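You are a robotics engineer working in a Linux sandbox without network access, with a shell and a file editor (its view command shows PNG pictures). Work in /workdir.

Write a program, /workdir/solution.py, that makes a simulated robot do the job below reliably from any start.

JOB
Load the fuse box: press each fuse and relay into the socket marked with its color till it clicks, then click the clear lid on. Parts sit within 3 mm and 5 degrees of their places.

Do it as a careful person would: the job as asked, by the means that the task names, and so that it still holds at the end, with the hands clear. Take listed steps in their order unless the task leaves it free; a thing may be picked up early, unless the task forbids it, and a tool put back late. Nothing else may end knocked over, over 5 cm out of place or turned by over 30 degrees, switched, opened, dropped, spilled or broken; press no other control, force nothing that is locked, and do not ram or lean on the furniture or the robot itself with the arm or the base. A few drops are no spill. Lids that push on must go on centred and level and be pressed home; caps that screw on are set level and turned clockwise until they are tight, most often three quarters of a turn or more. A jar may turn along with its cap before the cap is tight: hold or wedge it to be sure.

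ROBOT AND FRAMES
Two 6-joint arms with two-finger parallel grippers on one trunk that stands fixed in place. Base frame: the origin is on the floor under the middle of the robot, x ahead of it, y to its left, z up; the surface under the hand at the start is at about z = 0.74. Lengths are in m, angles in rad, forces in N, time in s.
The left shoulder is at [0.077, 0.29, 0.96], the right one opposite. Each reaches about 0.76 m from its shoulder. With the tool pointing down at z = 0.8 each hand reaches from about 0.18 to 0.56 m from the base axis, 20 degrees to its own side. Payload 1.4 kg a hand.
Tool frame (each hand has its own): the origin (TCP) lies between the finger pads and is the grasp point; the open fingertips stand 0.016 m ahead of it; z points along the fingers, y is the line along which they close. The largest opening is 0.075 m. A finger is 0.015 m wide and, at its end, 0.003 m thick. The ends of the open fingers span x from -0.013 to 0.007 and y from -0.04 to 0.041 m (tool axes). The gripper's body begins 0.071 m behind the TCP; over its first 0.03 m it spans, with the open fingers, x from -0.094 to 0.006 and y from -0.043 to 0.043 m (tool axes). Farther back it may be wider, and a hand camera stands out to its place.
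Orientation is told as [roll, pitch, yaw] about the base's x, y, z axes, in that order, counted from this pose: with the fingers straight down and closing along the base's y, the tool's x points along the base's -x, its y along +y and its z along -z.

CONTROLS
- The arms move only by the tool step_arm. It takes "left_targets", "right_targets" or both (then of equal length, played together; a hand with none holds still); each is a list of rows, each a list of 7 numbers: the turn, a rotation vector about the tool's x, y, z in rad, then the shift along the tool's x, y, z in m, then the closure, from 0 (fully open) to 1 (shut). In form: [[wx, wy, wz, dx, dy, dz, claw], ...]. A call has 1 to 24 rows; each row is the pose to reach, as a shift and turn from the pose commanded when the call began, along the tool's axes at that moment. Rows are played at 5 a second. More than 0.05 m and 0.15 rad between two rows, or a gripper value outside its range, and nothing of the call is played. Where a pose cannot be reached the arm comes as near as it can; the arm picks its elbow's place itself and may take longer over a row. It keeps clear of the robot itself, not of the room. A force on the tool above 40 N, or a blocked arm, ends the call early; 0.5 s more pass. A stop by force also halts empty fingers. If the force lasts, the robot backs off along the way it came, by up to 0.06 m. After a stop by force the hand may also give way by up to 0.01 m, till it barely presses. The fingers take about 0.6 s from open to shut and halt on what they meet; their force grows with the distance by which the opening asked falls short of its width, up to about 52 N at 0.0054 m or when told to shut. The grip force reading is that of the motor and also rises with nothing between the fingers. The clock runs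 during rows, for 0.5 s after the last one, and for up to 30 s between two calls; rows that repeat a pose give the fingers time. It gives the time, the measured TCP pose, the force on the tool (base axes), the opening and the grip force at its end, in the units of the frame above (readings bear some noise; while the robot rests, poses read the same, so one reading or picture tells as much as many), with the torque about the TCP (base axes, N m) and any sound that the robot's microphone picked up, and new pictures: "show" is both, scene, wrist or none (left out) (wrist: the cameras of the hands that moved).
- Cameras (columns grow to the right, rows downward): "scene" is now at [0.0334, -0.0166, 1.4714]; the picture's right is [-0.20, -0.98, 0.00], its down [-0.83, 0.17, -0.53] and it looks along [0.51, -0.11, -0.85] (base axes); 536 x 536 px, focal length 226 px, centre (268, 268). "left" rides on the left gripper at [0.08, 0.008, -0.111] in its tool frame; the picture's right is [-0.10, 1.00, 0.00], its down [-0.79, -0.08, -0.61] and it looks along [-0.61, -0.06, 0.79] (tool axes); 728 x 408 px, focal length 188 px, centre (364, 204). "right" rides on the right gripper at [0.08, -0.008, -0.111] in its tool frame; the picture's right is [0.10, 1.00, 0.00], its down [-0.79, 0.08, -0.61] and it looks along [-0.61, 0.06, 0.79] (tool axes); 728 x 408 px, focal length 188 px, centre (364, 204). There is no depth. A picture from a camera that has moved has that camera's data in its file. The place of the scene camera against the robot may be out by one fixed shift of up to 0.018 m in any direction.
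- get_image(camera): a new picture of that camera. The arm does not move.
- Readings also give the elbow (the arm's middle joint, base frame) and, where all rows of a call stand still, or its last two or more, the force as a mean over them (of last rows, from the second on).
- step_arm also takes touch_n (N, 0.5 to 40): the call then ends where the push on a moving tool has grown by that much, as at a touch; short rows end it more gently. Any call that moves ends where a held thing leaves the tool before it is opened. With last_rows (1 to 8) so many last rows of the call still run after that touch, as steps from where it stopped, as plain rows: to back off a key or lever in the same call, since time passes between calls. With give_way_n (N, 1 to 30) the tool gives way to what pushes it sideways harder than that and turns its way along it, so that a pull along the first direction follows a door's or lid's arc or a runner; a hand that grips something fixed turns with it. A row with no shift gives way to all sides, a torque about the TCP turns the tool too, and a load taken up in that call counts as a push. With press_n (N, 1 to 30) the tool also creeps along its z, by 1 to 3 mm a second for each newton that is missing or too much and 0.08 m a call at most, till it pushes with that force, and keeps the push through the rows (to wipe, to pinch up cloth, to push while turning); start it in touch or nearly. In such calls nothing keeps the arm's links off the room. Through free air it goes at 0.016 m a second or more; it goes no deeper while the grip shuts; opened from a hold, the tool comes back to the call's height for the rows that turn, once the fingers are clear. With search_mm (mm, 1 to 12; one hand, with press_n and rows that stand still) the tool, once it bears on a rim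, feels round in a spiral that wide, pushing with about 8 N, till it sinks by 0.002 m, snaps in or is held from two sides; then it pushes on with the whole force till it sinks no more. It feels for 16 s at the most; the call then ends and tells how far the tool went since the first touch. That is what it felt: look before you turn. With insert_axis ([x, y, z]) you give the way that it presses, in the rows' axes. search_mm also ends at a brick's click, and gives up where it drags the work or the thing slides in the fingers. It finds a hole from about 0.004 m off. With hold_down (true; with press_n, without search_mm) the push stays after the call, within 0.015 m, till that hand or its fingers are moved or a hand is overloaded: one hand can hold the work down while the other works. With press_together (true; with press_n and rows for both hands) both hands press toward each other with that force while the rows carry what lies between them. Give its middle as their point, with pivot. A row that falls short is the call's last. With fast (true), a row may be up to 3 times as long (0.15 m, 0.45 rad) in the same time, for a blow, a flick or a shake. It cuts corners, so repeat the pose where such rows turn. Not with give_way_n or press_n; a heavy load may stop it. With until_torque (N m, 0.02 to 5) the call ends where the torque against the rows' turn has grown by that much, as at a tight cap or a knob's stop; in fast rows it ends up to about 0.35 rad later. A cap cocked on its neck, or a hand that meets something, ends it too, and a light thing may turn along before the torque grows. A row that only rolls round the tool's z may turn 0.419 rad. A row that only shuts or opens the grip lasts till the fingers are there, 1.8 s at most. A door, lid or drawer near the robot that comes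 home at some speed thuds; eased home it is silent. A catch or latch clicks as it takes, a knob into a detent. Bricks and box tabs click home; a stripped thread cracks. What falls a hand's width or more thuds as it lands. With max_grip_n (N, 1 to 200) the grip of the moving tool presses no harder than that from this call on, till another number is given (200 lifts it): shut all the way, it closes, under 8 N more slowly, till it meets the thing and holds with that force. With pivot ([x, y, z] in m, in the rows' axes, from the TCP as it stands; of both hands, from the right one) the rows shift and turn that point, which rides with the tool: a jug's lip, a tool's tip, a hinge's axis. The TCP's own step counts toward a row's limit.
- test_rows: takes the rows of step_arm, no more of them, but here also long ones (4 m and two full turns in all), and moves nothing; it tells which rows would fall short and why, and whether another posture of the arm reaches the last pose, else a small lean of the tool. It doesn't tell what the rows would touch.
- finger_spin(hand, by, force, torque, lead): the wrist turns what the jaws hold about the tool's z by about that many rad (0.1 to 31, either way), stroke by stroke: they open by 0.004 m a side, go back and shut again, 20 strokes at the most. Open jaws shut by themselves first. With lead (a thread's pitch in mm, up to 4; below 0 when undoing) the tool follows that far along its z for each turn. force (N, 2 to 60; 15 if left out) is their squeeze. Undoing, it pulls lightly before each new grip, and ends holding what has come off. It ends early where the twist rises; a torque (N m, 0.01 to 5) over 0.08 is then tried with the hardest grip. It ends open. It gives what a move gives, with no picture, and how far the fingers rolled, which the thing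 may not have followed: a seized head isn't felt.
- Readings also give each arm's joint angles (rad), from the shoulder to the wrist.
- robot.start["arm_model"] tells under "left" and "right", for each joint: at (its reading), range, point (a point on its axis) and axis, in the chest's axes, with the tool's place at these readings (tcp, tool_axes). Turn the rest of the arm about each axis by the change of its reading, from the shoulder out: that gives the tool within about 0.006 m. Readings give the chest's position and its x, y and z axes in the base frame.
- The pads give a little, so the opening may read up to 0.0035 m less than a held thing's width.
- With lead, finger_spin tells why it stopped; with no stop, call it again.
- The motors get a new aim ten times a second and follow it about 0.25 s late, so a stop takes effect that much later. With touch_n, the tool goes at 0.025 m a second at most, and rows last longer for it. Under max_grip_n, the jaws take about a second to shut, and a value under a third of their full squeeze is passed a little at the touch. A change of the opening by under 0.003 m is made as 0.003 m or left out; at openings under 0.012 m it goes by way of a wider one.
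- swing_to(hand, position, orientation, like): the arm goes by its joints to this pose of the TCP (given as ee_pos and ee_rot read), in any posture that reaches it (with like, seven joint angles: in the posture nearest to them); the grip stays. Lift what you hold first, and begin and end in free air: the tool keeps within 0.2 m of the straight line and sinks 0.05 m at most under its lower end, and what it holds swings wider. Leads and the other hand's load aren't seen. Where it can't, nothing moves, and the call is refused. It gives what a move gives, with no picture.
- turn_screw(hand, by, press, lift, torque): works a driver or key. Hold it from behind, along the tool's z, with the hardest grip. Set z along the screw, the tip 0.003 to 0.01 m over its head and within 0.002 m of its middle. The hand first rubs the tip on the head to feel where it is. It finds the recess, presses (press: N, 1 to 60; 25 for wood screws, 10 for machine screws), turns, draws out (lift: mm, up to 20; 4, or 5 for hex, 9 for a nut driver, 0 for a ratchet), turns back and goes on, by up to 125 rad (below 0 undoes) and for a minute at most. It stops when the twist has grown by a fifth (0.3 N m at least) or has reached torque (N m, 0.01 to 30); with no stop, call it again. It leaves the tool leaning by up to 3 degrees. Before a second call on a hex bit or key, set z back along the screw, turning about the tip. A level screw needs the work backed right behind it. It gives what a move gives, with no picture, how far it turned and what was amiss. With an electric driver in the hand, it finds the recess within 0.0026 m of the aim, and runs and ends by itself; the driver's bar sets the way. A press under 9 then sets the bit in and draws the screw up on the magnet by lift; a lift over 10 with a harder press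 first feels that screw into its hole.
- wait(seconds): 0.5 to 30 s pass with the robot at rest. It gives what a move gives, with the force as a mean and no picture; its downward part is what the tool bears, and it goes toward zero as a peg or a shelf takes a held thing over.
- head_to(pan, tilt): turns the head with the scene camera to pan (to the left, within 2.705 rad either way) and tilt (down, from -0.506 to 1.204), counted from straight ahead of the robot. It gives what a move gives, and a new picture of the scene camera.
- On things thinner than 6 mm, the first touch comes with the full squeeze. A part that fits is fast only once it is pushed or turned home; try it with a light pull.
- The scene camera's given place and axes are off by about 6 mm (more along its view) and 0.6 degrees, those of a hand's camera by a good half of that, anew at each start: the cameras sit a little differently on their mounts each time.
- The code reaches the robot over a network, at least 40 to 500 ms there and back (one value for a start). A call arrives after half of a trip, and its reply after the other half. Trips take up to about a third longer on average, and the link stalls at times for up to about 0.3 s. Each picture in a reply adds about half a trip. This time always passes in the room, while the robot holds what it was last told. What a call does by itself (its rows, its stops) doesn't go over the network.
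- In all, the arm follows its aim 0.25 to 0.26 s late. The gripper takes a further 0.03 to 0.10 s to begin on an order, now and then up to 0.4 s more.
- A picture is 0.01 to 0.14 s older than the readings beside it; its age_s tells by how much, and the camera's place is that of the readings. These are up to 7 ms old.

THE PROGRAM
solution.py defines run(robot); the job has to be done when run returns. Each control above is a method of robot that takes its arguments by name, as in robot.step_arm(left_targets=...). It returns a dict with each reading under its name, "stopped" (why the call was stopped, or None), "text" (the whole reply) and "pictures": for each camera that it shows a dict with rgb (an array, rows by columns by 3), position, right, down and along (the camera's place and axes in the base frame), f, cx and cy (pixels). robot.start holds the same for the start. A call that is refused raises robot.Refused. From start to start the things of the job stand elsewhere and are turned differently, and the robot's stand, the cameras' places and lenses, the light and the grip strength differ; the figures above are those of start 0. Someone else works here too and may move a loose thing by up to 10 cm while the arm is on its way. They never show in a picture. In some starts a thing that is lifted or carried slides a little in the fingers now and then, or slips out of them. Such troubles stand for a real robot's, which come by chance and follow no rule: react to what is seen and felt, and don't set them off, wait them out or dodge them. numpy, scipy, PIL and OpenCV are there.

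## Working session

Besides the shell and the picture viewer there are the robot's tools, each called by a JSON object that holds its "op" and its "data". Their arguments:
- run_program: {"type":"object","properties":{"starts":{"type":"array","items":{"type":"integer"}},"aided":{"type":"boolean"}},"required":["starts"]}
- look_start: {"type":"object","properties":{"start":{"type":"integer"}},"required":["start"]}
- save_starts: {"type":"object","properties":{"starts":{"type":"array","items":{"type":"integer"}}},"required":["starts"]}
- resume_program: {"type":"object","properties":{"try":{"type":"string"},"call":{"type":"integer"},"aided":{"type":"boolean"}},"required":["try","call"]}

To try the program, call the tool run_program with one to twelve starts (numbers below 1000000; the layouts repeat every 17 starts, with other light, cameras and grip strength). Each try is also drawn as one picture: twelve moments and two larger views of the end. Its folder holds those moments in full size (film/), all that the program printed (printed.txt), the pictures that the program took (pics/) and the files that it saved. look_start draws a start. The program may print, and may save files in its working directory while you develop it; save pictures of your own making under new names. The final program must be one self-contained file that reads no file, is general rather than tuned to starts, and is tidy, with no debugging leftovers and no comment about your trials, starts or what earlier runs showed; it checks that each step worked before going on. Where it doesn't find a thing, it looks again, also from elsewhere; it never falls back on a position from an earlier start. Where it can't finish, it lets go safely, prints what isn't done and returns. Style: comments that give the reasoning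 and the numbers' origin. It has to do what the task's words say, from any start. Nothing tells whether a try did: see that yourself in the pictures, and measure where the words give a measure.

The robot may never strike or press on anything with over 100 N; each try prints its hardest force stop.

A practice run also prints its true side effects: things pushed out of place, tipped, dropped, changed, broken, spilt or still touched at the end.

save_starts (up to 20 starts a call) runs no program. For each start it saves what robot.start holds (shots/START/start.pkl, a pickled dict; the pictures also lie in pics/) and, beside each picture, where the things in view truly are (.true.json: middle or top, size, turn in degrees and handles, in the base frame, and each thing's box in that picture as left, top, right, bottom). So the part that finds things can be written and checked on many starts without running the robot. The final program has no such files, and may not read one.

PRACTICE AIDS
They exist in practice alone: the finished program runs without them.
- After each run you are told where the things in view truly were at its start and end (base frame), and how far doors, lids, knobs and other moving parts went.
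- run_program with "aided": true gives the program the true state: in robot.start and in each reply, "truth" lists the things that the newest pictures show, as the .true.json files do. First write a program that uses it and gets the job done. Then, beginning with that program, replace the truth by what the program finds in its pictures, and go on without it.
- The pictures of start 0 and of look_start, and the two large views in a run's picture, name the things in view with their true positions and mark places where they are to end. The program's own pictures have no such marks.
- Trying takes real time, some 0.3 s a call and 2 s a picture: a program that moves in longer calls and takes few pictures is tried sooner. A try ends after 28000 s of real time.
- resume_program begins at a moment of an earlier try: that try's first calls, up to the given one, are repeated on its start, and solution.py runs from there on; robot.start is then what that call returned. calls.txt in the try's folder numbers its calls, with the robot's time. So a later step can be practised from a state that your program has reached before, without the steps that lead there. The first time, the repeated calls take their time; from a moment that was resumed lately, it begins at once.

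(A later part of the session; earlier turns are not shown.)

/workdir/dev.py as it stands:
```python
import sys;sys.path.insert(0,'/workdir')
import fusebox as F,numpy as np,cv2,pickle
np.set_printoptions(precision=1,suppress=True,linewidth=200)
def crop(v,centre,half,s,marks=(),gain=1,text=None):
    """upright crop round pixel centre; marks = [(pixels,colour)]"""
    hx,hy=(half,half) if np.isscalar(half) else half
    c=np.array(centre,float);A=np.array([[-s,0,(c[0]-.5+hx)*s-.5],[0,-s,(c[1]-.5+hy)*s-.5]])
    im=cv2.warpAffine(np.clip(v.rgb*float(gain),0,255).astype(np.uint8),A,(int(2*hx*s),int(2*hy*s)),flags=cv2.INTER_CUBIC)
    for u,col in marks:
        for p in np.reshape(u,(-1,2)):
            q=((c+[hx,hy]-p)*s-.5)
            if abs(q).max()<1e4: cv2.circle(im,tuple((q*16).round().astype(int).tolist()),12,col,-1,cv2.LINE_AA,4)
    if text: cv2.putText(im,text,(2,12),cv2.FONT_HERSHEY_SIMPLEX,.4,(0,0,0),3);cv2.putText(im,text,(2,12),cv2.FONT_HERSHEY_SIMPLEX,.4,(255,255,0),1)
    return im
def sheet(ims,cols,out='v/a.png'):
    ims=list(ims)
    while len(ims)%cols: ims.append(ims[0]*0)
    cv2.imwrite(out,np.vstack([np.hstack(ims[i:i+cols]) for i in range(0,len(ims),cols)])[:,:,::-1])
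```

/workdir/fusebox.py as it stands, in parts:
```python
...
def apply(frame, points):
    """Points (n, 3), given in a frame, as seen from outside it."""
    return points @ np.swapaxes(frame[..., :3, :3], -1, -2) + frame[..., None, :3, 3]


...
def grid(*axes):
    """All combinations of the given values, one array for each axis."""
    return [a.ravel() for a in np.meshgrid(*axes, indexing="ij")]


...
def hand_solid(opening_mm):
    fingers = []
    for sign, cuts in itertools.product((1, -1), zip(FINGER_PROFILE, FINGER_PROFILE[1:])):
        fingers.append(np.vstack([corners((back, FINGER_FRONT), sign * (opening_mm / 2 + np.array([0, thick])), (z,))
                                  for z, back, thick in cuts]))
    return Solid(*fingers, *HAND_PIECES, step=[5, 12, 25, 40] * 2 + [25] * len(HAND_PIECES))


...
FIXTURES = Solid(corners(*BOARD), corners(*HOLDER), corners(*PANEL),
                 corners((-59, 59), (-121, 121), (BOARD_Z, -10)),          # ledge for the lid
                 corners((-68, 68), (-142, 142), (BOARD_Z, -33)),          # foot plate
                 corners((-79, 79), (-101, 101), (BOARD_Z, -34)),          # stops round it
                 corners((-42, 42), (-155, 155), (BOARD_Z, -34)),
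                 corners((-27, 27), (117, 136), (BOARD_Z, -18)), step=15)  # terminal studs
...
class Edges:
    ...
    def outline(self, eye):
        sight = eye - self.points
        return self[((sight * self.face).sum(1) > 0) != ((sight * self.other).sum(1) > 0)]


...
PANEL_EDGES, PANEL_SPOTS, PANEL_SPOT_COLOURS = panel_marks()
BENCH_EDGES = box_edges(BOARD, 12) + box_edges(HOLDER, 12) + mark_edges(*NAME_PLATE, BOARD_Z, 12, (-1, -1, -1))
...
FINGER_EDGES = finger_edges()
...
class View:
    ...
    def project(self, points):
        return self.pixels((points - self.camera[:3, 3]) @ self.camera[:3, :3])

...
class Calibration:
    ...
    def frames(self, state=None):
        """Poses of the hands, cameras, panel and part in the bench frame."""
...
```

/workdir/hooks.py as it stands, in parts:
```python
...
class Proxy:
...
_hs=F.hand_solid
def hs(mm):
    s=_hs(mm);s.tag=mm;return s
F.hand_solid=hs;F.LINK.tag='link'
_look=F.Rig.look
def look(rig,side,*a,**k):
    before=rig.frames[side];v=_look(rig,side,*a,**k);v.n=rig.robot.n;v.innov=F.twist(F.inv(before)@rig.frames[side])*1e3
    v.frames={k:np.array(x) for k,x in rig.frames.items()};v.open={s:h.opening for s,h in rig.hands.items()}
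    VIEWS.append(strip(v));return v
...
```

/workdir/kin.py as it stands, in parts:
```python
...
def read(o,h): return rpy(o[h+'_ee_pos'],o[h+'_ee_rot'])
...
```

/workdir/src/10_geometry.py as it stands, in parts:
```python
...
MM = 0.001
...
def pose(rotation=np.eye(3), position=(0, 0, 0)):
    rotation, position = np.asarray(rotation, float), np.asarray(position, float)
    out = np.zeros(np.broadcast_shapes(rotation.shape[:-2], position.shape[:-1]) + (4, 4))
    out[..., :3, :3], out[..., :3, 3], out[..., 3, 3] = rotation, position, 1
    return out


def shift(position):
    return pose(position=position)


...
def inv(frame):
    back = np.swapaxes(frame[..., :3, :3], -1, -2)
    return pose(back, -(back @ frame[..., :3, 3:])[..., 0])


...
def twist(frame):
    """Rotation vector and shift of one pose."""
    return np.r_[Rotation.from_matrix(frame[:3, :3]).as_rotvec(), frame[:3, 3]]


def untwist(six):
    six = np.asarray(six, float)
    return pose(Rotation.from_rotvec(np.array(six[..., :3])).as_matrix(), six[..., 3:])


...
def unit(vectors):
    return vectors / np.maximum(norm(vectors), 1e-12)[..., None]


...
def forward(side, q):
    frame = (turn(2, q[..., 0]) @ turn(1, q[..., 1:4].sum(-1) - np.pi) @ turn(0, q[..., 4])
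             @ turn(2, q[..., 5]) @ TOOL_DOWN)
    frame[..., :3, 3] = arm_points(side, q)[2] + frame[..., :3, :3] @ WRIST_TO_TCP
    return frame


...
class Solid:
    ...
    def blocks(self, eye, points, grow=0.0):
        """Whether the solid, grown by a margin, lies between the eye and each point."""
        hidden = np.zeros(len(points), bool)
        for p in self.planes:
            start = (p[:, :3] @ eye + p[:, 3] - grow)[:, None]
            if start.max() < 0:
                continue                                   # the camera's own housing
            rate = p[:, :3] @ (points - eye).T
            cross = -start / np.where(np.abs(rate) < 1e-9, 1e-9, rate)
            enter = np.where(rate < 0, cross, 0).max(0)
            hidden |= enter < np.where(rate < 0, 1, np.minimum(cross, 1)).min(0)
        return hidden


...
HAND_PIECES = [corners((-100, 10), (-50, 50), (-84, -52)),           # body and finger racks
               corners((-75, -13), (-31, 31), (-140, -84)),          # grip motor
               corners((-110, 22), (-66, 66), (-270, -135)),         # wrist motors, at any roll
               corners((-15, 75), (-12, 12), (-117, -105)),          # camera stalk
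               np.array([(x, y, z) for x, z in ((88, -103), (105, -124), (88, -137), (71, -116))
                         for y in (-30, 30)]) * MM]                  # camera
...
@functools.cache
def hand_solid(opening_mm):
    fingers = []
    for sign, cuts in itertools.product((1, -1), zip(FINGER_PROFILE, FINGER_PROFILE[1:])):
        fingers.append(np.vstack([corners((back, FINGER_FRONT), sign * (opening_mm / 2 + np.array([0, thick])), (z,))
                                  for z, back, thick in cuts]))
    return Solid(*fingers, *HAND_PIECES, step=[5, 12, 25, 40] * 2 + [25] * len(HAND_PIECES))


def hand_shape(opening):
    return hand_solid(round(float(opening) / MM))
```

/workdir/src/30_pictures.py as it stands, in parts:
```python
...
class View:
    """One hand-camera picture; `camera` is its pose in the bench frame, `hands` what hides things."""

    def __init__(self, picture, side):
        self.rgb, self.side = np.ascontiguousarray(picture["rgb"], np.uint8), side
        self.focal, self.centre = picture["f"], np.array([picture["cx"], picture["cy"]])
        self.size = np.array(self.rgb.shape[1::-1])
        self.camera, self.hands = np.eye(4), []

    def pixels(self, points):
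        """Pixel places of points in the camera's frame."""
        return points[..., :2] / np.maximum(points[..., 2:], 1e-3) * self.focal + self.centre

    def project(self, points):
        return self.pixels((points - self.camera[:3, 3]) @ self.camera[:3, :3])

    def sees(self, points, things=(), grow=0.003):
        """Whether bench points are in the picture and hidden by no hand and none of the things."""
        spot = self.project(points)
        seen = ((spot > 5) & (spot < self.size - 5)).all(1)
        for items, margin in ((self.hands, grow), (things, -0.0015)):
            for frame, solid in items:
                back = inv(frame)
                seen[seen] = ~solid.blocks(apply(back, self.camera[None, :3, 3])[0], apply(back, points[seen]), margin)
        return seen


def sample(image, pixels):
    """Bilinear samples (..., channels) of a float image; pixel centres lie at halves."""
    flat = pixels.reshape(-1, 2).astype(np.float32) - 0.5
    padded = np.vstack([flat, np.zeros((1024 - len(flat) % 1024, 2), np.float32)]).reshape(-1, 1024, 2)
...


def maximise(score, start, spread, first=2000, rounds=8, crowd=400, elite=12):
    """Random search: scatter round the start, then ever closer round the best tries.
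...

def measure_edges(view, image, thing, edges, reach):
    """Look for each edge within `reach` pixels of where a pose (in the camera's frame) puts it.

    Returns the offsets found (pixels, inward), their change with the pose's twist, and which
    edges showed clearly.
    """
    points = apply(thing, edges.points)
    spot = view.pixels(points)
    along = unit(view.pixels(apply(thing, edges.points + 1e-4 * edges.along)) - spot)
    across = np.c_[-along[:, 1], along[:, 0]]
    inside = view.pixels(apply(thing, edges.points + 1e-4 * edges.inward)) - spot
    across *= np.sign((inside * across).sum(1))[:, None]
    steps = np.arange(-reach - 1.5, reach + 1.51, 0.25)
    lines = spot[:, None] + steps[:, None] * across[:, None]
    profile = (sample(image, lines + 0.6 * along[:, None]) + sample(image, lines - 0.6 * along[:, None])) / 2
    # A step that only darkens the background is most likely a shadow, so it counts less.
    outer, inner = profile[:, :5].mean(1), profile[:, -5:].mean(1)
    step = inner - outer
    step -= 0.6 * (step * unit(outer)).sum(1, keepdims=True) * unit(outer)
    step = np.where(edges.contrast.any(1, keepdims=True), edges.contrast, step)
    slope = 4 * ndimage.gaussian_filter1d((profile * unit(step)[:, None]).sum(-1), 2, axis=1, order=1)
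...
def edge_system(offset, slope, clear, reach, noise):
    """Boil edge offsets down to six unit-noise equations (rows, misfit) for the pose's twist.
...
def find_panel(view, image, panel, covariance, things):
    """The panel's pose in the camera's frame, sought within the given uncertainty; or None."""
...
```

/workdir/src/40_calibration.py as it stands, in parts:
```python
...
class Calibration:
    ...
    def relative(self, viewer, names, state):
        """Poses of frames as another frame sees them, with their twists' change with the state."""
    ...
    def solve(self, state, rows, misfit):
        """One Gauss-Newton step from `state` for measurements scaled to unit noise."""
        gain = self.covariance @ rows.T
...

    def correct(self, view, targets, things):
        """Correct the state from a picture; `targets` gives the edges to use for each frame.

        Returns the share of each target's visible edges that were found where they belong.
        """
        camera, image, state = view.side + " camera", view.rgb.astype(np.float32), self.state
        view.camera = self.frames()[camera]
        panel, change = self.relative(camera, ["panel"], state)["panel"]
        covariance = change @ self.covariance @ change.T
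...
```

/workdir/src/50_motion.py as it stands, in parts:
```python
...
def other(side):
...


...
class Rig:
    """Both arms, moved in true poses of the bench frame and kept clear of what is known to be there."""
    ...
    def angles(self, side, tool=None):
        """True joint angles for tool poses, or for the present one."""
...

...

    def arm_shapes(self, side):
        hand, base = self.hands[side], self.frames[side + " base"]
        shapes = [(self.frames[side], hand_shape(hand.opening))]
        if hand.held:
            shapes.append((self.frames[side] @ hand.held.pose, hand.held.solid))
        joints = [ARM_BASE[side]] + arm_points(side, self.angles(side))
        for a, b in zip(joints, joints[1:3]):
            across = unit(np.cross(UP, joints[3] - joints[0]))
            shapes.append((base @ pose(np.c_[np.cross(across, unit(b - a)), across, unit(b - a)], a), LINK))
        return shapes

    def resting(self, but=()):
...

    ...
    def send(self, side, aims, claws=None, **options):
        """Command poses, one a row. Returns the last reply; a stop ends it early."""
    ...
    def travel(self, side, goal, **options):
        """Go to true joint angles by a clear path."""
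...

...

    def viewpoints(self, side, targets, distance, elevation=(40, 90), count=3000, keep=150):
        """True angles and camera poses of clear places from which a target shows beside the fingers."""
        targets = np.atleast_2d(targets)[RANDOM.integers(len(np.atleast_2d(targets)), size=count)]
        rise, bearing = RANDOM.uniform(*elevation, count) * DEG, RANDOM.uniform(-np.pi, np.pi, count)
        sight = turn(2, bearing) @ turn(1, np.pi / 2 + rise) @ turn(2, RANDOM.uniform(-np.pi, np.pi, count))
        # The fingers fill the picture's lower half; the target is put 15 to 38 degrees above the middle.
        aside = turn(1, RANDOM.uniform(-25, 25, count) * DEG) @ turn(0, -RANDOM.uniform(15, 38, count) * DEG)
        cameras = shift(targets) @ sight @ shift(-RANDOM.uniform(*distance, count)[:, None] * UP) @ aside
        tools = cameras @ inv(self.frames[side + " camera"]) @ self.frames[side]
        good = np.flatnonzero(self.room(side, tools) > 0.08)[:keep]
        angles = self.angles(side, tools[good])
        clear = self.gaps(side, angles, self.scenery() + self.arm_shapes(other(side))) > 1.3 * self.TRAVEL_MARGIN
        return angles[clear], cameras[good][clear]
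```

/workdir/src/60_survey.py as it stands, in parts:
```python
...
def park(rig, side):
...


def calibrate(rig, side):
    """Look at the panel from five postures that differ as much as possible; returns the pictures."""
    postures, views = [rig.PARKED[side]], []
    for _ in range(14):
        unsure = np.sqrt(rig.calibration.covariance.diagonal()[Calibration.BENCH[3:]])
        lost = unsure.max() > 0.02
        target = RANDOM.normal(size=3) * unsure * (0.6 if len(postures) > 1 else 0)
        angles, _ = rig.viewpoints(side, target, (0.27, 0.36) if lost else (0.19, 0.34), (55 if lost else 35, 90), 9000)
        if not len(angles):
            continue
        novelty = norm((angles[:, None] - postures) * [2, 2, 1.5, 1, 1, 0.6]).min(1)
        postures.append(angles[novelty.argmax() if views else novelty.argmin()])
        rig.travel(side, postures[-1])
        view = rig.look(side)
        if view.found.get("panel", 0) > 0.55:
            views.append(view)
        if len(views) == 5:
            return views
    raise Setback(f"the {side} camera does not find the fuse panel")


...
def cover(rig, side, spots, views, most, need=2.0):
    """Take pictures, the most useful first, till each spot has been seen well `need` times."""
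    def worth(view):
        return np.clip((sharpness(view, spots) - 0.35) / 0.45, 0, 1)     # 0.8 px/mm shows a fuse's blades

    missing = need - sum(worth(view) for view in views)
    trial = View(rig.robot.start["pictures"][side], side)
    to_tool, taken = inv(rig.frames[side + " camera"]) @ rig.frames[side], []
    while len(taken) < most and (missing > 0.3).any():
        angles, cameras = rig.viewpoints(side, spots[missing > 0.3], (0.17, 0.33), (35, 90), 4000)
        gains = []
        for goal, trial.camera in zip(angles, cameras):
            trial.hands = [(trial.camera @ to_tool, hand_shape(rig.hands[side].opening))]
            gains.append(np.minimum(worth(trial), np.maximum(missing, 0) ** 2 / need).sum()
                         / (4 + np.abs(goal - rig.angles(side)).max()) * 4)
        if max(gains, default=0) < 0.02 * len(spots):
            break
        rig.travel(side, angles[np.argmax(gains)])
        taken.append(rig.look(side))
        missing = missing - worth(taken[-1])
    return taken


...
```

```bash
cd /workdir; head -26 runs/009_start1/printed.txt | cut -c1-170; ls runs/009_start1/pics | head -12; sed -n 60,70p runs/009_start1/calls.txt | cut -c1-200
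```

```text
5 right {'panel': 0.97, 'bench': 0.92, 'right': 0.48} [ -7.5  -5.6  31.2  11.8 108.1 -12.3]
7 right {'panel': 0.88, 'bench': 0.79, 'right': 0.37} [11.1  3.3  1.1  7.3  4.2  0.3]
10 right {'panel': 0.91, 'bench': 0.78, 'right': 0.83} [-4.2 -0.4 -3.8 -0.1 -1.2  1.3]
13 right {'panel': 0.91, 'bench': 0.58, 'right': 0.74} [-3.5 -2.5 -1.7  1.7 -0.2 -1.1]
16 right {'panel': 0.93, 'bench': 0.76, 'right': 0.85} [-4.   3.4  3.2 -0.1  2.2  2.8]
18 right {'bench': 0.96, 'right': 0.8} [ 0.7 -2.7  0.2 -0.8  0.  -1.4]
20 right {'panel': 0.55, 'bench': 0.92, 'right': 0.67} [ 2.3 -5.   5.1 -1.  -0.6 -0.3]
22 right {'bench': 0.98, 'right': 0.87} [-0.3 -0.3  0.4 -0.1  0.2 -0.1]
24 right {'bench': 0.98, 'right': 0.89} [ 0.7 -0.4  0.2 -0.3 -0.3 -0.4]
26 right {'panel': 0.98, 'bench': 1.0, 'right': 0.89} [ 0.3  2.  -1.2  0.1 -0.4 -0.3]
29 left {'panel': 0.86, 'bench': 0.57, 'left': 0.2} [ -4.  -45.7  43.9  -0.   13.7  -3.6]
32 left {'panel': 0.92, 'bench': 0.79, 'left': 0.11} [-4.4  3.  -3.8  3.1  6.6  5.3]
35 left {'panel': 0.91, 'bench': 0.74, 'left': 0.07} [-6.4  9.1  2.3  2.7  3.2  4. ]
41 left {'panel': 0.87, 'bench': 0.57, 'left': 0.17} [-6.6 -0.6  3.2 -0.8  2.2 -0.4]
44 left {'panel': 0.92, 'bench': 0.87, 'left': 0.17} [-4.8  2.5  2.3  0.2  2.3 -0.3]
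46 left {'bench': 0.47, 'left': 0.11} [ 0.5 -0.7  1.  -0.4 -0.1  0.1]
48 left {'bench': 0.81, 'left': 0.13} [-1.1 -1.7 -5.4 -0.  -0.8 -0.6]
50 left {} [0. 0. 0. 0. 0. 0.]
52 left {} [0. 0. 0. 0. 0. 0.]
54 left {} [0. 0. 0. 0. 0. 0.]
56 left {} [0. 0. 0. 0. 0. 0.]
t 126.5 cpu 5.067267092
arrive [-5.1 -4.6  4.6 -1.2 -0.1 -1.9]
d [ 4.4  1.6 10.8 -5.7 -3.7  0.2] err [-1.2  1.9  7.1 -4.8 -2.   0.6] [ 0.8 -1.   2.5] innov [0.8 0.1 0.3]
d [  1.    7.8 -25.9  12.2   0.5  -1.3] err [ 0.7 -0.5 -2.4  5.5  2.1 -0.4] [ 0.6  0.6 -1. ] innov [-0.6 -0.9 -0.1]
d [ 0.4 -3.7  9.6 -7.7 -1.1 -0.4] err [-1.3  3.9 -3.2 -0.9 -0.1  1.3] [-0.6 -0.2  0.9] innov [0.5 0.1 0.5]
000_left.json
000_left.png
000_right.json
000_right.png
000_scene.json
000_scene.png
006_right.json
006_right.png
009_right.json
009_right.png
013_right.json
013_right.png
60 132.1 s step_arm
61 132.2 s get_image
62 133.6 s step_arm
63 133.7 s get_image
64 135.1 s step_arm
65 135.3 s get_image
66 136.7 s step_arm
67 136.8 s get_image
68 138.2 s step_arm
69 138.3 s get_image
70 139.7 s step_arm
```

```bash
cd /workdir; cat >> dev.py <<'P'
import glob,os
def load(run):
    if not os.path.isdir(str(run)): run=sorted(glob.glob('/workdir/runs/%03d_*'%run))[0]
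    L=pickle.load(open(run+'/log.pkl','rb'));V=L['views'];L['dir']=run
    files={s:[f for f in sorted(glob.glob(run+'/pics/*_%s.png'%s),key=lambda f:int(os.path.basename(f).split('_')[0])) if not os.path.basename(f).startswith('000_')] for s in F.SIDES}
    k={s:0 for s in F.SIDES}
    for v in V:
        v.file=files[v.side][k[v.side]];k[v.side]+=1;v.hands=[(f,F.LINK if t=='link' else F.hand_solid(t)) for f,t in v.hands];v.__class__=Lazy
    return L
class Lazy(F.View):
    @property
    def rgb(s):
        if s.__dict__.get('rgb') is None: s.__dict__['rgb']=np.ascontiguousarray(cv2.imread(s.file)[:,:,::-1])
        return s.__dict__['rgb']
P
cat > t/o.py <<'P'
from dev import *
L=load(9);V=L['views'];ims=[]
for i in (10,12,14,15,17,19):
    v=V[i];ims.append(crop(v,(364,204),(364,204),1,[(v.project(F.apply(v.frames[v.side],F.FINGER_EDGES.points)),(255,0,0)),(v.project(F.BENCH_EDGES.outline(v.camera[:3,3]).points),(0,255,255))],text=str(i)))
sheet(ims,2);cal=L['cal'];print(cal.state[:42].reshape(7,6)*1e3)
P
./py t/o.py
```

```text
[[ -9.3  12.8   5.4 -21.8  36.1 -51.5]
 [ -0.    0.8  -1.3 -16.8   5.9  -3.8]
 [ -0.   -0.   -0.    0.1  -0.2  -1.4]
 [ -3.5   0.   -3.   -0.2   0.4   0.2]
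 [  1.4   3.2   0.3   1.5   2.6  -6.7]
 [ -0.   -0.   -0.   -0.   -0.   -0. ]
 [  5.3  -4.2  -0.2  -0.2  -2.3  -0.2]]
```

View /workdir/v/a.png

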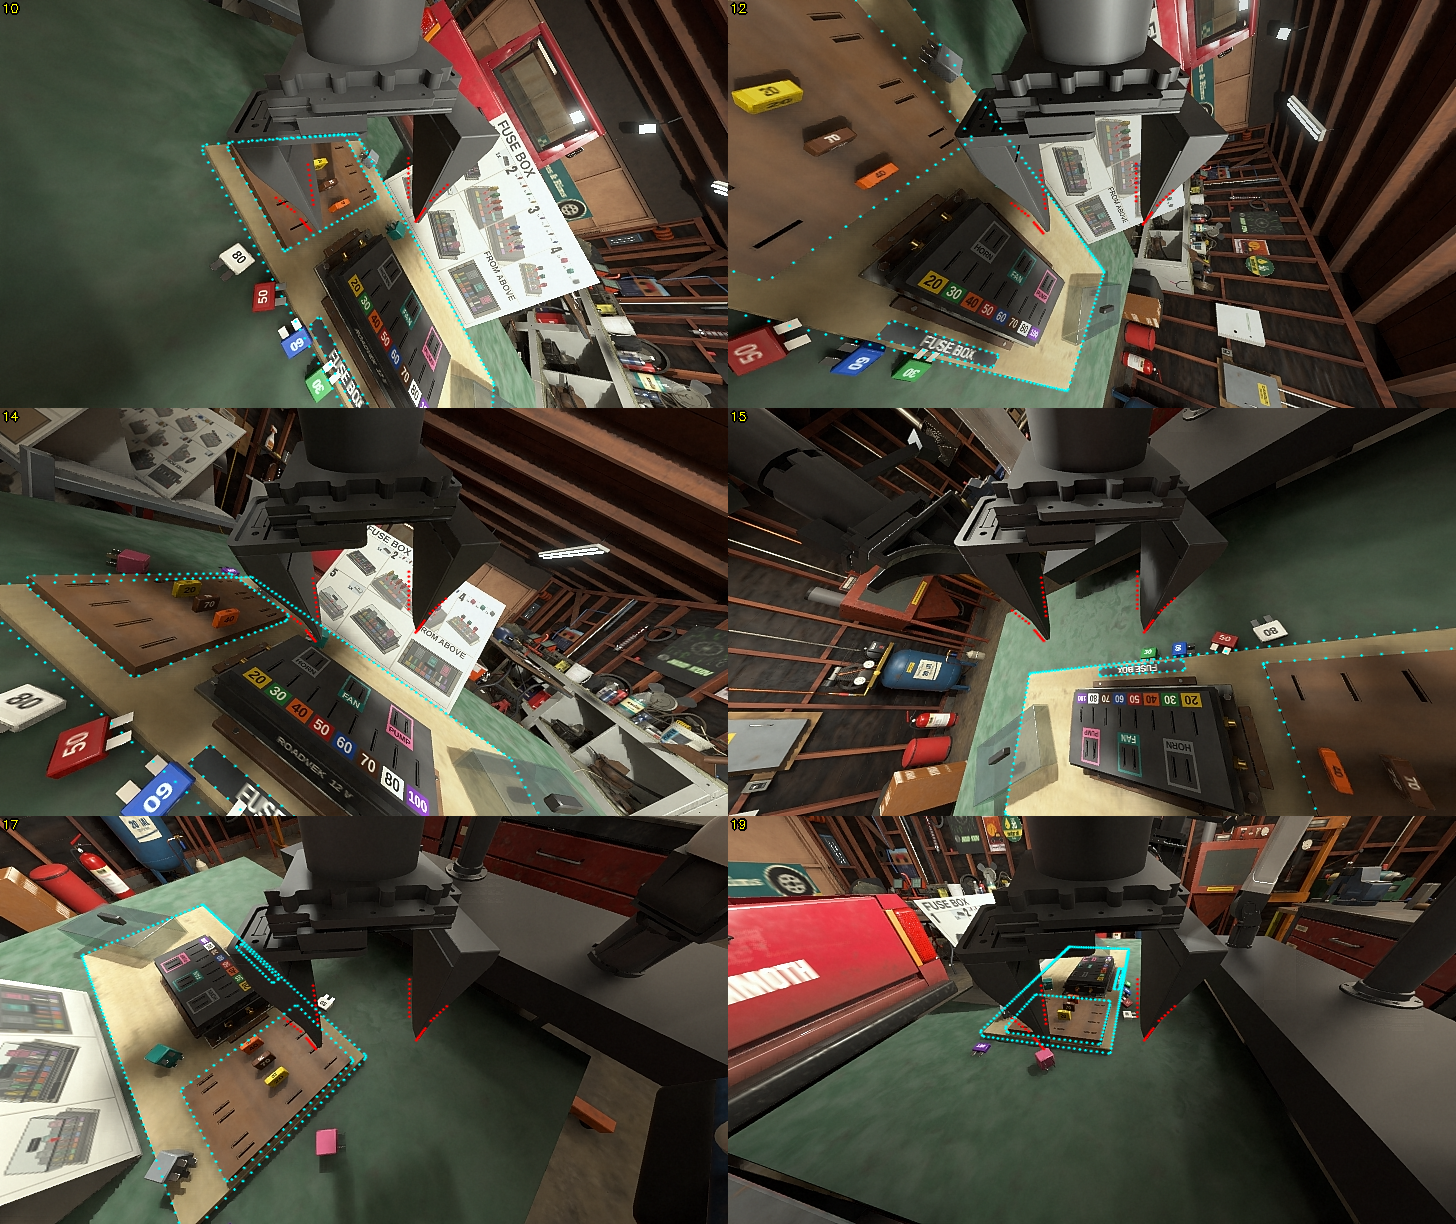

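```bash
cd /workdir; python3 - <<'P'
s=open('src/10_geometry.py').read()
s=s.replace('''            if start.max() < 0:
                continue                                   # the camera's own housing
''','')
s=s.replace('''def hand_solid(opening_mm):
    fingers = []''','''def hand_solid(opening_mm, whole):
    fingers, pieces = [], HAND_PIECES if whole else HAND_PIECES[:2]''')
s=s.replace('''*HAND_PIECES, step=[5, 12, 25, 40] * 2 + [25] * len(HAND_PIECES))''','''*pieces, step=[5, 12, 25, 40] * 2 + [25] * len(pieces))''')
s=s.replace('''def hand_shape(opening):
    return hand_solid(round(float(opening) / MM))''','''def hand_shape(opening, whole=True):
    """The hand at an opening; if not whole, just what its own camera has in front of it."""
    return hand_solid(round(float(opening) / MM), whole)''')
open('src/10_geometry.py','w').write(s)

s=open('src/30_pictures.py').read()
s=s.replace('''`camera` is its pose in the bench frame, `hands` what hides things."""''','''`camera` is its pose in the bench frame.

    `hands` are the robot's own shapes that may hide things, with poses in the camera's frame.
    """''')
s=s.replace('''        for items, margin in ((self.hands, grow), (things, -0.0015)):''','''        hands = [(self.camera @ frame, solid) for frame, solid in self.hands]
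        for items, margin in ((hands, grow), (things, -0.0015)):''')
s=s.replace('''    points = apply(thing, edges.points)
    spot = view.pixels(points)
    along = unit(view.pixels(apply(thing, edges.points + 1e-4 * edges.along)) - spot)
    across = np.c_[-along[:, 1], along[:, 0]]
    inside = view.pixels(apply(thing, edges.points + 1e-4 * edges.inward)) - spot
    across *= np.sign((inside * across).sum(1))[:, None]
''','''    points = apply(thing, edges.points)
    spot, along, across = edge_pixels(view, thing, edges)
''')
s=s.replace('''def measure_edges(''','''def edge_pixels(view, thing, edges):
    """Where edges show for a pose in the camera's frame, with directions along and inward."""
    spot = view.pixels(apply(thing, edges.points))
    along = unit(view.pixels(apply(thing, edges.points + 1e-4 * edges.along)) - spot)
    across = np.c_[-along[:, 1], along[:, 0]]
    inside = view.pixels(apply(thing, edges.points + 1e-4 * edges.inward)) - spot
    return spot, along, across * np.sign((inside * across).sum(1))[:, None]


def edge_strength(image, blur):
    """For each pixel, the squared slope of the log colours along x, mixed, and along y."""
    logs = np.log(cv2.GaussianBlur(image, (0, 0), blur) + 20)
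    dx, dy = (cv2.Sobel(logs, -1, *order, scale=blur / 8) for order in ((1, 0), (0, 1)))
    return np.dstack([(dx * dx).sum(2), 2 * (dx * dy).sum(2), (dy * dy).sum(2)])


def align_edges(view, strength, thing, edges, covariance):
    """The pose, within its uncertainty, that lays the most edges on edges of the picture."""
    x, y = edge_pixels(view, thing, edges)[2].T
    facing = np.c_[x * x, x * y, y * y].astype(np.float32)
    spread = np.linalg.cholesky(covariance).T

    def score(steps):
        slopes = (sample(strength, view.pixels(apply(thing @ untwist(steps @ spread), edges.points))) * facing).sum(-1)
        return np.tanh(np.sqrt(np.maximum(slopes, 0)) / 0.25).mean(1) - 0.002 * (steps ** 2).sum(1)

    return thing @ untwist(maximise(score, np.zeros(6), 1.3 * np.eye(6), first=2000, crowd=200)[0] @ spread)


def measure_edges(''')
open('src/30_pictures.py','w').write(s)

s=open('src/40_calibration.py').read()
a=s.index('    def correct(')
s=s[:a]+'''    def pulled(self, viewer, name, target):
        """The state that most cheaply shows a frame at a target pose; a start for the edge fit."""
        state, weight = self.state, 1 / np.array([0.002] * 3 + [0.0001] * 3)
        for _ in range(3):
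            thing, change = self.relative(viewer, [name], state)[name]
            state, _ = self.solve(state, weight[:, None] * change, weight * twist(inv(thing) @ target))
        return state

    def spread(self, viewer, name):
        """A frame's pose as another frame sees it, and the covariance of its twist."""
        thing, change = self.relative(viewer, [name], self.state)[name]
        return thing, change @ self.covariance @ change.T + 1e-10 * np.eye(6)

    def fit(self, views, state, shown, noise):
        """Fit the state to edges in pictures from one camera pose. `shown` names each frame's edges.

        Returns the share of each frame's edges that lie where they belong, and keeps the
        result if that is enough for one of them.
        """
        images, found = [view.rgb.astype(np.float32) for view in views], {}
        for reach in (2.5, 2.0, 1.5, 1.5):
            rows, misfit = [np.zeros((1, len(state)))], [[0.0]]
            for name, (thing, change) in self.relative(views[0].side + " camera", shown, state).items():
                offset, slope, clear = (np.concatenate(column) for column in zip(
                    *[measure_edges(view, image, thing, shown[name], reach) for view, image in zip(views, images)]))
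                found[name] = np.mean(clear & (np.abs(offset) < 0.8))
                system = edge_system(offset, slope, clear, reach, noise)
                rows.append(system[0] @ change)
                misfit.append(system[1])
            state, covariance = self.solve(state, np.vstack(rows), np.concatenate(misfit))
        if max(found.values(), default=0) < 0.45:
            return {}
        self.state, self.covariance = state, (covariance + covariance.T) / 2
        return found

    def fit_fingers(self, views):
        """Find how a camera sits on its mount: its open fingers are all that stays put in its pictures."""
        side = views[0].side
        strength = np.median([edge_strength(view.rgb.astype(np.float32), 1.2) for view in views], axis=0)
        hand, covariance = self.spread(side + " camera", side)
        hand = align_edges(views[0], strength, hand, FINGER_EDGES, 2 * covariance)
        return self.fit(views, self.pulled(side + " camera", side, hand), {side: FINGER_EDGES}, 1.5)

    def correct(self, view, things):
        """Correct the state from the panel and the bench in a picture."""
        camera, image, state = view.side + " camera", view.rgb.astype(np.float32), self.state

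        def visible(name, edges):
            frames = self.frames(state)
            view.camera = frames[camera]
            edges = edges.outline((inv(frames[name]) @ view.camera)[:3, 3])
            return edges[view.sees(apply(frames[name], edges.points), things)]

        bench_edges = visible("bench", BENCH_EDGES)
        panel, (bench, covariance) = find_panel(view, image, *self.spread(camera, "panel"), things), self.spread(camera, "bench")
        if panel is not None:
            state = self.pulled(camera, "panel", panel)
        elif np.sqrt(covariance[3:, 3:].trace()) > 0.015:
            return {}                    # too unsure to tell one edge from the next
        elif len(bench_edges.rows) > 30:
            state = self.pulled(camera, "bench", align_edges(view, edge_strength(image, 1.2), bench, bench_edges, covariance))
        shown = {"panel": visible("panel", PANEL_EDGES), "bench": visible("bench", BENCH_EDGES)}
        # Edges are good to about 0.3 pixels, but neighbours err together.
        return self.fit([view], state, {name: edges for name, edges in shown.items() if len(edges.rows) > 15}, 0.8)
'''
open('src/40_calibration.py','w').write(s)

s=open('src/50_motion.py').read()
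s=s.replace('''    def arm_shapes(self, side):
        hand, base = self.hands[side], self.frames[side + " base"]
        shapes = [(self.frames[side], hand_shape(hand.opening))]
        if hand.held:
            shapes.append((self.frames[side] @ hand.held.pose, hand.held.solid))
''','''    def arm_shapes(self, side, loaded=True):
        hand, base = self.hands[side], self.frames[side + " base"]
        shapes = [(self.frames[side], hand_shape(hand.opening))]
        if hand.held and loaded:
            shapes.append((self.frames[side] @ hand.held.pose, hand.held.solid))
''')
a=s.index('    def look(');b=s.index('    def viewpoints')
s=s[:a]+'''    def hands_in_view(self, side):
        shapes = [(self.frames[side], hand_shape(self.hands[side].opening, False))] + self.arm_shapes(other(side), False)
        return [(inv(self.frames[side + " camera"]) @ frame, solid) for frame, solid in shapes]

    def look(self, side):
        """Take a picture with one hand's camera, and let it correct the calibration."""
        view = View(self.robot.get_image(camera=side)["pictures"][side], side)
        view.hands = self.hands_in_view(side)
        carried = [(self.frames[s] @ hand.held.pose, hand.held.solid) for s, hand in self.hands.items() if hand.held]
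        view.found = self.calibration.correct(view, [(np.eye(4), FIXTURES)] + self.resting() + carried)
        self.frames = self.calibration.frames()
        view.camera, view.hands = self.frames[side + " camera"], self.hands_in_view(side)
        return view

'''+s[b:]
open('src/50_motion.py','w').write(s)

s=open('src/60_survey.py').read()
s=s.replace('''        if len(views) == 5:
            return views
''','''        if len(views) >= 4 and rig.calibration.fit_fingers(views):
            rig.frames = rig.calibration.frames()
            return views
''').replace("from five postures that differ as much as possible; returns the pictures.","from at least four postures that differ widely; returns the pictures.")
s=s.replace('''    to_tool, taken = inv(rig.frames[side + " camera"]) @ rig.frames[side], []''','''    trial.hands, taken = rig.hands_in_view(side)[:1], []''')
s=s.replace('''            trial.hands = [(trial.camera @ to_tool, hand_shape(rig.hands[side].opening))]
''','')
open('src/60_survey.py','w').write(s)
s=open('hooks.py').read()
s=s.replace("def hs(mm):\n    s=_hs(mm);s.tag=mm;return s","def hs(*a):\n    s=_hs(*a);s.tag=a;return s")
open('hooks.py','w').write(s)
s=open('dev.py').read()
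s=s.replace("F.hand_solid(t)","F.hand_solid(*t)")
open('dev.py','w').write(s)
P
./build.sh
cat > solution.py <<'P'
import sys;sys.path.insert(0,'/workdir')
from hooks import *
def run(robot):
    robot=Proxy(robot);rig=F.Rig(robot);side='right';h=rig.hands[side];F.park(rig,'left')
    T0=F.shift([-.017,0,.09])@F.TOOL_DOWN;rig.travel(side,rig.angles(side,T0));q0=rig.calibration.q[side].copy();out=[]
    def go(seq,tag):
        o=rig.send(side,list(F.forward(side,q0+np.array(seq))));out.append((tag,np.array(seq)[-1],rig.calibration.q[side]-q0,np.array(o[side+'_joint angles']),o['t']))
    A=np.array([14,34,28,22,20,16])*1e-3
    for k in np.r_[np.arange(0,1,.1),np.arange(1,-1,-.1),np.arange(-1,1,.1),np.arange(1,0,-.1)]: go([A*k],'ramp')
    for k in range(8): go([A*0],'same')
    rng=np.random.default_rng(0);B=h.band*[1,1.3,1.3,1,1,1]
    for k in range(14):
        c=rng.normal(size=6)*.004;go([c+B*a*(-1)**i for i,a in enumerate(np.linspace(1.9,.6,10))]+[c],'dither')
    pickle.dump(out,open('fr.pkl','wb'))
P
```

```text
(no output)
```

{"op": "run_program", "data": {"starts": [1,5]}}

```text
start 1: the program crashed; ended at 65 s after 73 calls; force stops 0; side effects: none; picture: runs/010_start1/film.png
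truly, at the start (base frame, m): yellow maxi fuse middle [0.515, 0.045, 0.774], turned -90.0 degrees; green maxi fuse middle [0.387, -0.205, 0.752], turned 179.0 degrees; orange maxi fuse middle [0.515, -0.029, 0.774], turned -90.0 degrees; red maxi fuse middle [0.381, -0.087, 0.751], turned 150.0 degrees; blue maxi fuse middle [0.382, -0.143, 0.752], turned 180.0 degrees; brown maxi fuse middle [0.515, 0.008, 0.774], turned -90.0 degrees; white maxi fuse middle [0.366, -0.032, 0.744], turned -168.0 degrees; purple maxi fuse middle [0.673, 0.152, 0.744], turned 96.0 degrees; horn relay middle [0.669, 0.04, 0.769], turned 129.0 degrees; fan relay middle [0.627, -0.122, 0.769], turned 121.0 degrees; pump relay middle [0.515, 0.161, 0.754], turned 50.0 degrees; fuse box lid middle [0.581, -0.548, 0.786], turned 117.0 degrees; black fuse panel middle [0.505, -0.23, 0.775], turned -90.0 degrees; fuse box parts board middle [0.545, -0.23, 0.754], turned -90.0 degrees; mailer leaflet middle [0.617, 0.66, 0.913], turned -90.0 degrees
truly, at the end (base frame, m): yellow maxi fuse middle [0.515, 0.045, 0.774], turned -90.0 degrees; green maxi fuse middle [0.387, -0.205, 0.752], turned 179.0 degrees; orange maxi fuse middle [0.515, -0.029, 0.774], turned -90.0 degrees; red maxi fuse middle [0.381, -0.087, 0.751], turned 150.0 degrees; blue maxi fuse middle [0.382, -0.143, 0.752], turned 180.0 degrees; brown maxi fuse middle [0.515, 0.008, 0.774], turned -90.0 degrees; white maxi fuse middle [0.366, -0.032, 0.744], turned -168.0 degrees; purple maxi fuse middle [0.673, 0.152, 0.744], turned 96.0 degrees; horn relay middle [0.669, 0.04, 0.769], turned 129.0 degrees; fan relay middle [0.627, -0.122, 0.769], turned 121.0 degrees; pump relay middle [0.515, 0.161, 0.754], turned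 50.0 degrees; fuse box lid middle [0.581, -0.548, 0.786], turned 117.0 degrees; black fuse panel middle [0.505, -0.23, 0.775], turned -90.0 degrees; fuse box parts board middle [0.545, -0.23, 0.754], turned -90.0 degrees; fuse box leaflet middle [0.81, -0.23, 0.873], turned -90.0 degrees
Traceback (most recent call last):
  File "solution.py", line 13, in run
    c=rng.normal(size=6)*.004;go([c+B*a*(-1)**i for i,a in enumerate(np.linspace(1.9,.6,10))]+[c],'dither')
                              ~~^^^^^^^^^^^^^^^^^^^^^^^^^^^^^^^^^^^^^^^^^^^^^^^^^^^^^^^^^^^^^^^^^^^^^^^^^^^
  File "solution.py", line 7, in go
    o=rig.send(side,list(F.forward(side,q0+np.array(seq))));out.append((tag,np.array(seq)[-1],rig.calibration.q[side]-q0,np.array(o[side+'_joint angles']),o['t']))
  File "/workdir/fusebox.py", line 870, in send
    reply = self.absorb(self.robot.step_arm(**{side + "_targets": rows}, **options))
                        ~~~~~~~~~~~~~~~~~~~^^^^^^^^^^^^^^^^^^^^^^^^^^^^^^^^^^^^^^^^
  File "/workdir/hooks.py", line 13, in g
    o=f(**kw);s.n+=1;s.note(o)
Refused: row 2 steps farther than a row can; nothing moved

start 5: the program crashed; ended at 83 s after 73 calls; force stops 0; side effects: none; picture: runs/010_start5/film.png
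truly, at the start (base frame, m): yellow maxi fuse middle [0.639, 0.176, 0.744], turned -6.0 degrees; green maxi fuse middle [0.412, -0.12, 0.761], turned 180.0 degrees; red maxi fuse middle [0.411, 0.186, 0.744], turned 110.0 degrees; blue maxi fuse middle [0.405, -0.065, 0.759], turned 99.0 degrees; brown maxi fuse middle [0.515, 0.058, 0.774], turned -90.0 degrees; white maxi fuse middle [0.364, -0.032, 0.744], turned 81.0 degrees; purple maxi fuse middle [0.515, 0.132, 0.774], turned -90.0 degrees; horn relay middle [0.743, 0.078, 0.758], turned 9.0 degrees; fan relay middle [0.639, -0.05, 0.769], turned 6.0 degrees; pump relay middle [0.548, 0.199, 0.754], turned 66.0 degrees; fuse box lid middle [0.5, -0.526, 0.785], turned 114.0 degrees; black fuse panel middle [0.505, -0.18, 0.775], turned -90.0 degrees; fuse box parts board middle [0.545, -0.18, 0.754], turned -90.0 degrees
truly, at the end (base frame, m): yellow maxi fuse middle [0.639, 0.176, 0.744], turned -6.0 degrees; green maxi fuse middle [0.412, -0.12, 0.761], turned 180.0 degrees; orange maxi fuse middle [0.679, -0.268, 0.759], turned -79.0 degrees; red maxi fuse middle [0.411, 0.186, 0.744], turned 110.0 degrees; blue maxi fuse middle [0.405, -0.065, 0.759], turned 99.0 degrees; brown maxi fuse middle [0.515, 0.058, 0.774], turned -90.0 degrees; white maxi fuse middle [0.364, -0.032, 0.744], turned 81.0 degrees; purple maxi fuse middle [0.515, 0.132, 0.774], turned -90.0 degrees; horn relay middle [0.743, 0.078, 0.758], turned 9.0 degrees; fan relay middle [0.639, -0.05, 0.769], turned 6.0 degrees; pump relay middle [0.548, 0.199, 0.754], turned 66.0 degrees; fuse box lid middle [0.5, -0.526, 0.785], turned 114.0 degrees; black fuse panel middle [0.505, -0.18, 0.775], turned -90.0 degrees; fuse box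 parts board middle [0.545, -0.18, 0.754], turned -90.0 degrees; fuse box leaflet middle [0.81, -0.18, 0.873], turned -90.0 degrees
Traceback (most recent call last):
  File "solution.py", line 13, in run
    c=rng.normal(size=6)*.004;go([c+B*a*(-1)**i for i,a in enumerate(np.linspace(1.9,.6,10))]+[c],'dither')
                              ~~^^^^^^^^^^^^^^^^^^^^^^^^^^^^^^^^^^^^^^^^^^^^^^^^^^^^^^^^^^^^^^^^^^^^^^^^^^^
  File "solution.py", line 7, in go
    o=rig.send(side,list(F.forward(side,q0+np.array(seq))));out.append((tag,np.array(seq)[-1],rig.calibration.q[side]-q0,np.array(o[side+'_joint angles']),o['t']))
  File "/workdir/fusebox.py", line 870, in send
    reply = self.absorb(self.robot.step_arm(**{side + "_targets": rows}, **options))
                        ~~~~~~~~~~~~~~~~~~~^^^^^^^^^^^^^^^^^^^^^^^^^^^^^^^^^^^^^^^^
  File "/workdir/hooks.py", line 13, in g
    o=f(**kw);s.n+=1;s.note(o)
Refused: row 2 steps farther than a row can; nothing moved
```

```bash
cd /workdir; sed -i "s/B=h.band\*\[1,1.3,1.3,1,1,1\]/B=h.band*[1,1.3,-1.3,1,1,-1]/; s/out.append((tag/out.append((tag/; s/o\['t'\]))$/o['t']));pickle.dump(out,open('fr.pkl','wb'))/" solution.py; sed -i "s/A=np.array(\[14,34,28,22,20,16\])/A=np.array([14,36,-30,22,20,16])/" solution.py; cat > t/fr.py <<'P'
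from dev import *
import matplotlib;matplotlib.use('Agg');import matplotlib.pyplot as P
fig,ax=P.subplots(2,6,figsize=(17,7))
for r,f in enumerate(sorted(glob.glob('runs/011*/fr.pkl'))):
    o=pickle.load(open(f,'rb'))
    for tag,m in (('ramp','.-'),('same','r.'),('dither','gx')):
        a=np.array([e[1] for e in o if e[0]==tag])*1e3;q=np.array([e[2] for e in o if e[0]==tag])*1e3
        if len(a):
            for j in range(6): ax[r,j].plot(a[:,j],q[:,j],m);ax[r,j].grid(True)
            if tag!='ramp': print(tag,(q-a).mean(0),(q-a).std(0))
    print([round(e[4],1) for e in o[:5]])
P.tight_layout();P.savefig('v/a.png',dpi=85)
P
```

```text
(no output)
```

{"op": "run_program", "data": {"starts": [1,5]}}

```text
start 1: the program ran to its end; ended at 105 s after 86 calls; force stops 0; side effects: none; picture: runs/011_start1/film.png
truly, at the start (base frame, m): yellow maxi fuse middle [0.515, 0.045, 0.774], turned -90.0 degrees; green maxi fuse middle [0.387, -0.205, 0.752], turned 179.0 degrees; orange maxi fuse middle [0.515, -0.029, 0.774], turned -90.0 degrees; red maxi fuse middle [0.381, -0.087, 0.751], turned 150.0 degrees; blue maxi fuse middle [0.382, -0.143, 0.752], turned 180.0 degrees; brown maxi fuse middle [0.515, 0.008, 0.774], turned -90.0 degrees; white maxi fuse middle [0.366, -0.032, 0.744], turned -168.0 degrees; purple maxi fuse middle [0.673, 0.152, 0.744], turned 96.0 degrees; horn relay middle [0.669, 0.04, 0.769], turned 129.0 degrees; fan relay middle [0.627, -0.122, 0.769], turned 121.0 degrees; pump relay middle [0.515, 0.161, 0.754], turned 50.0 degrees; fuse box lid middle [0.581, -0.548, 0.786], turned 117.0 degrees; black fuse panel middle [0.505, -0.23, 0.775], turned -90.0 degrees; fuse box parts board middle [0.545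, -0.23, 0.754], turned -90.0 degrees; mailer leaflet middle [0.617, 0.66, 0.913], turned -90.0 degrees
truly, at the end (base frame, m): yellow maxi fuse middle [0.515, 0.045, 0.774], turned -90.0 degrees; green maxi fuse middle [0.387, -0.205, 0.752], turned 179.0 degrees; orange maxi fuse middle [0.515, -0.029, 0.774], turned -90.0 degrees; red maxi fuse middle [0.381, -0.087, 0.751], turned 150.0 degrees; blue maxi fuse middle [0.382, -0.143, 0.752], turned 180.0 degrees; brown maxi fuse middle [0.515, 0.008, 0.774], turned -90.0 degrees; white maxi fuse middle [0.366, -0.032, 0.744], turned -168.0 degrees; purple maxi fuse middle [0.673, 0.152, 0.744], turned 96.0 degrees; horn relay middle [0.669, 0.04, 0.769], turned 129.0 degrees; fan relay middle [0.627, -0.122, 0.769], turned 121.0 degrees; pump relay middle [0.515, 0.161, 0.754], turned 50.0 degrees; fuse box lid middle [0.581, -0.548, 0.786], turned 117.0 degrees; black fuse panel middle [0.505, -0.23, 0.775], turned -90.0 degrees; fuse box parts board middle [0.545, -0.23, 0.754], turned -90.0 degrees; fuse box leaflet middle [0.81, -0.23, 0.873], turned -90.0 degrees

start 5: the program ran to its end; ended at 127 s after 86 calls; force stops 0; side effects: none; picture: runs/011_start5/film.png
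truly, at the start (base frame, m): yellow maxi fuse middle [0.639, 0.176, 0.744], turned -6.0 degrees; green maxi fuse middle [0.412, -0.12, 0.761], turned 180.0 degrees; red maxi fuse middle [0.411, 0.186, 0.744], turned 110.0 degrees; blue maxi fuse middle [0.405, -0.065, 0.759], turned 99.0 degrees; brown maxi fuse middle [0.515, 0.058, 0.774], turned -90.0 degrees; white maxi fuse middle [0.364, -0.032, 0.744], turned 81.0 degrees; purple maxi fuse middle [0.515, 0.132, 0.774], turned -90.0 degrees; horn relay middle [0.743, 0.078, 0.758], turned 9.0 degrees; fan relay middle [0.639, -0.05, 0.769], turned 6.0 degrees; pump relay middle [0.548, 0.199, 0.754], turned 66.0 degrees; fuse box lid middle [0.5, -0.526, 0.785], turned 114.0 degrees; black fuse panel middle [0.505, -0.18, 0.775], turned -90.0 degrees; fuse box parts board middle [0.545, -0.18, 0.754], turned -90.0 degrees
truly, at the end (base frame, m): yellow maxi fuse middle [0.639, 0.176, 0.744], turned -6.0 degrees; green maxi fuse middle [0.412, -0.12, 0.761], turned 180.0 degrees; orange maxi fuse middle [0.679, -0.268, 0.759], turned -79.0 degrees; red maxi fuse middle [0.411, 0.186, 0.744], turned 110.0 degrees; blue maxi fuse middle [0.405, -0.065, 0.759], turned 99.0 degrees; brown maxi fuse middle [0.515, 0.058, 0.774], turned -90.0 degrees; white maxi fuse middle [0.364, -0.032, 0.744], turned 81.0 degrees; purple maxi fuse middle [0.515, 0.132, 0.774], turned -90.0 degrees; horn relay middle [0.743, 0.078, 0.758], turned 9.0 degrees; fan relay middle [0.639, -0.05, 0.769], turned 6.0 degrees; pump relay middle [0.548, 0.199, 0.754], turned 66.0 degrees; fuse box lid middle [0.5, -0.526, 0.785], turned 114.0 degrees; black fuse panel middle [0.505, -0.18, 0.775], turned -90.0 degrees; fuse box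 parts board middle [0.545, -0.18, 0.754], turned -90.0 degrees; fuse box leaflet middle [0.81, -0.18, 0.873], turned -90.0 degrees
```

```bash
cd /workdir; ./py t/fr.py
```

```text
Traceback (most recent call last):
  File "/workdir/t/fr.py", line 2, in <module>
    import matplotlib;matplotlib.use('Agg');import matplotlib.pyplot as P
    ^^^^^^^^^^^^^^^^^
ModuleNotFoundError: No module named 'matplotlib'
```

```bash
cd /workdir; cat > t/fr.py <<'P'
from dev import *
rows=[]
for r,f in enumerate(sorted(glob.glob('runs/011*/fr.pkl'))):
    o=pickle.load(open(f,'rb'));ims=[np.full((270,270,3),255,np.uint8) for j in range(6)]
    for tag,c in (('ramp',(0,0,255)),('same',(255,0,0)),('dither',(0,160,0))):
        a=np.array([e[1] for e in o if e[0]==tag])*1e3;q=np.array([e[2] for e in o if e[0]==tag])*1e3
        for j in range(6):
            s=125/[14,36,30,22,20,16][j];p=(np.c_[a[:,j],-q[:,j]]*s+135).astype(np.int32)
            for g in range(-40,41,5): cv2.line(ims[j],(0,int(135+g*s)),(6,int(135+g*s)),(0,0,0));cv2.line(ims[j],(int(135+g*s),264),(int(135+g*s),270),(0,0,0))
            if tag=='ramp': cv2.polylines(ims[j],[p],False,c)
            for x in p: cv2.circle(ims[j],tuple(x.tolist()),2,c,-1)
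        if tag!='ramp': print(tag,(q-a).mean(0),(q-a).std(0))
    print([round(e[4],1) for e in o[:5]]);rows+=ims
    for e in o[60:68]: print(e[2]*1e3,e[3]*1e3)
sheet(rows,6)
P
./py t/fr.py
```

```text
same [ 3.8 15.   9.8 -4.3  3.5  5.5] [0.1 2.3 3.9 2.3 0.3 0.5]
dither [ 0.   2.8  8.9 -3.  -0.1 -0.5] [ 0.9  7.  14.6  7.2  1.6  2.1]
[7.0, 7.9, 8.7, 9.6, 10.4]
[ 3.9 17.5  5.8 -2.3  3.7  6.2] [ 374. 1075.    0.  613. 1475. 1566.  361.]
[ 3.7 17.1  6.6 -2.6  3.7  6.4] [ 374. 1075.    0.  613. 1475. 1566.  361.]
[ 3.6 17.1  6.2 -2.3  3.7  5.5] [ 374. 1075.    0.  613. 1475. 1566.  361.]
[ 3.9 15.5  9.3 -3.7  3.7  5.1] [ 374. 1075.    0.  613. 1475. 1566.  361.]
[ 3.8 15.3  9.3 -3.5  3.7  5.3] [ 374. 1073.    0.  613. 1475. 1566.  361.]
[ 3.8 15.3  9.3 -3.5  3.7  5.3] [ 374. 1073.    0.  613. 1475. 1566.  361.]
[ 4.  10.9 17.  -8.7  3.   5.1] [ 372. 1073.    0.  613. 1475. 1566.  361.]
[ 3.7 11.6 15.2 -7.6  3.   5.3] [ 372. 1073.    0.  613. 1475. 1566.  361.]
same [ 2.2 16.3  0.3  2.2  4.7  5.3] [0.3 1.5 3.4 2.1 0.4 0.3]
dither [ 1.1  1.4  4.2 -0.1 -0.3 -0.5] [ 1.3  6.9 12.2  7.2  1.9  1.8]
[8.5, 9.7, 10.8, 11.9, 13.1]
[ 3.  17.7 -0.5  3.8  3.7  5.1] [ 374. 1079.    0.  600. 1489. 1564.  361.]
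[ 2.4 14.6  4.4 -0.5  4.8  5.7] [ 374. 1077.    0.  600. 1487. 1564.  361.]
[ 2.3 15.7  1.8  1.   4.8  5.8] [ 374. 1077.    0.  600. 1487. 1564.  361.]
[ 2.  15.3  2.2  1.   4.8  5.1] [ 374. 1077.    0.  600. 1487. 1564.  361.]
[ 2.  15.3  2.2  1.   4.8  5.1] [ 374. 1077.    0.  600. 1487. 1564.  361.]
[ 2.  16.4 -0.3  2.4  4.8  5.1] [ 372. 1077.    0.  600. 1487. 1564.  361.]
[ 1.8 16.   0.4  2.1  4.8  5.3] [ 372. 1077.    0.  600. 1487. 1564.  361.]
[ 2.2 19.6 -7.7  6.6  4.8  4.9] [ 372. 1077.    0.  602. 1487. 1564.  361.]
```

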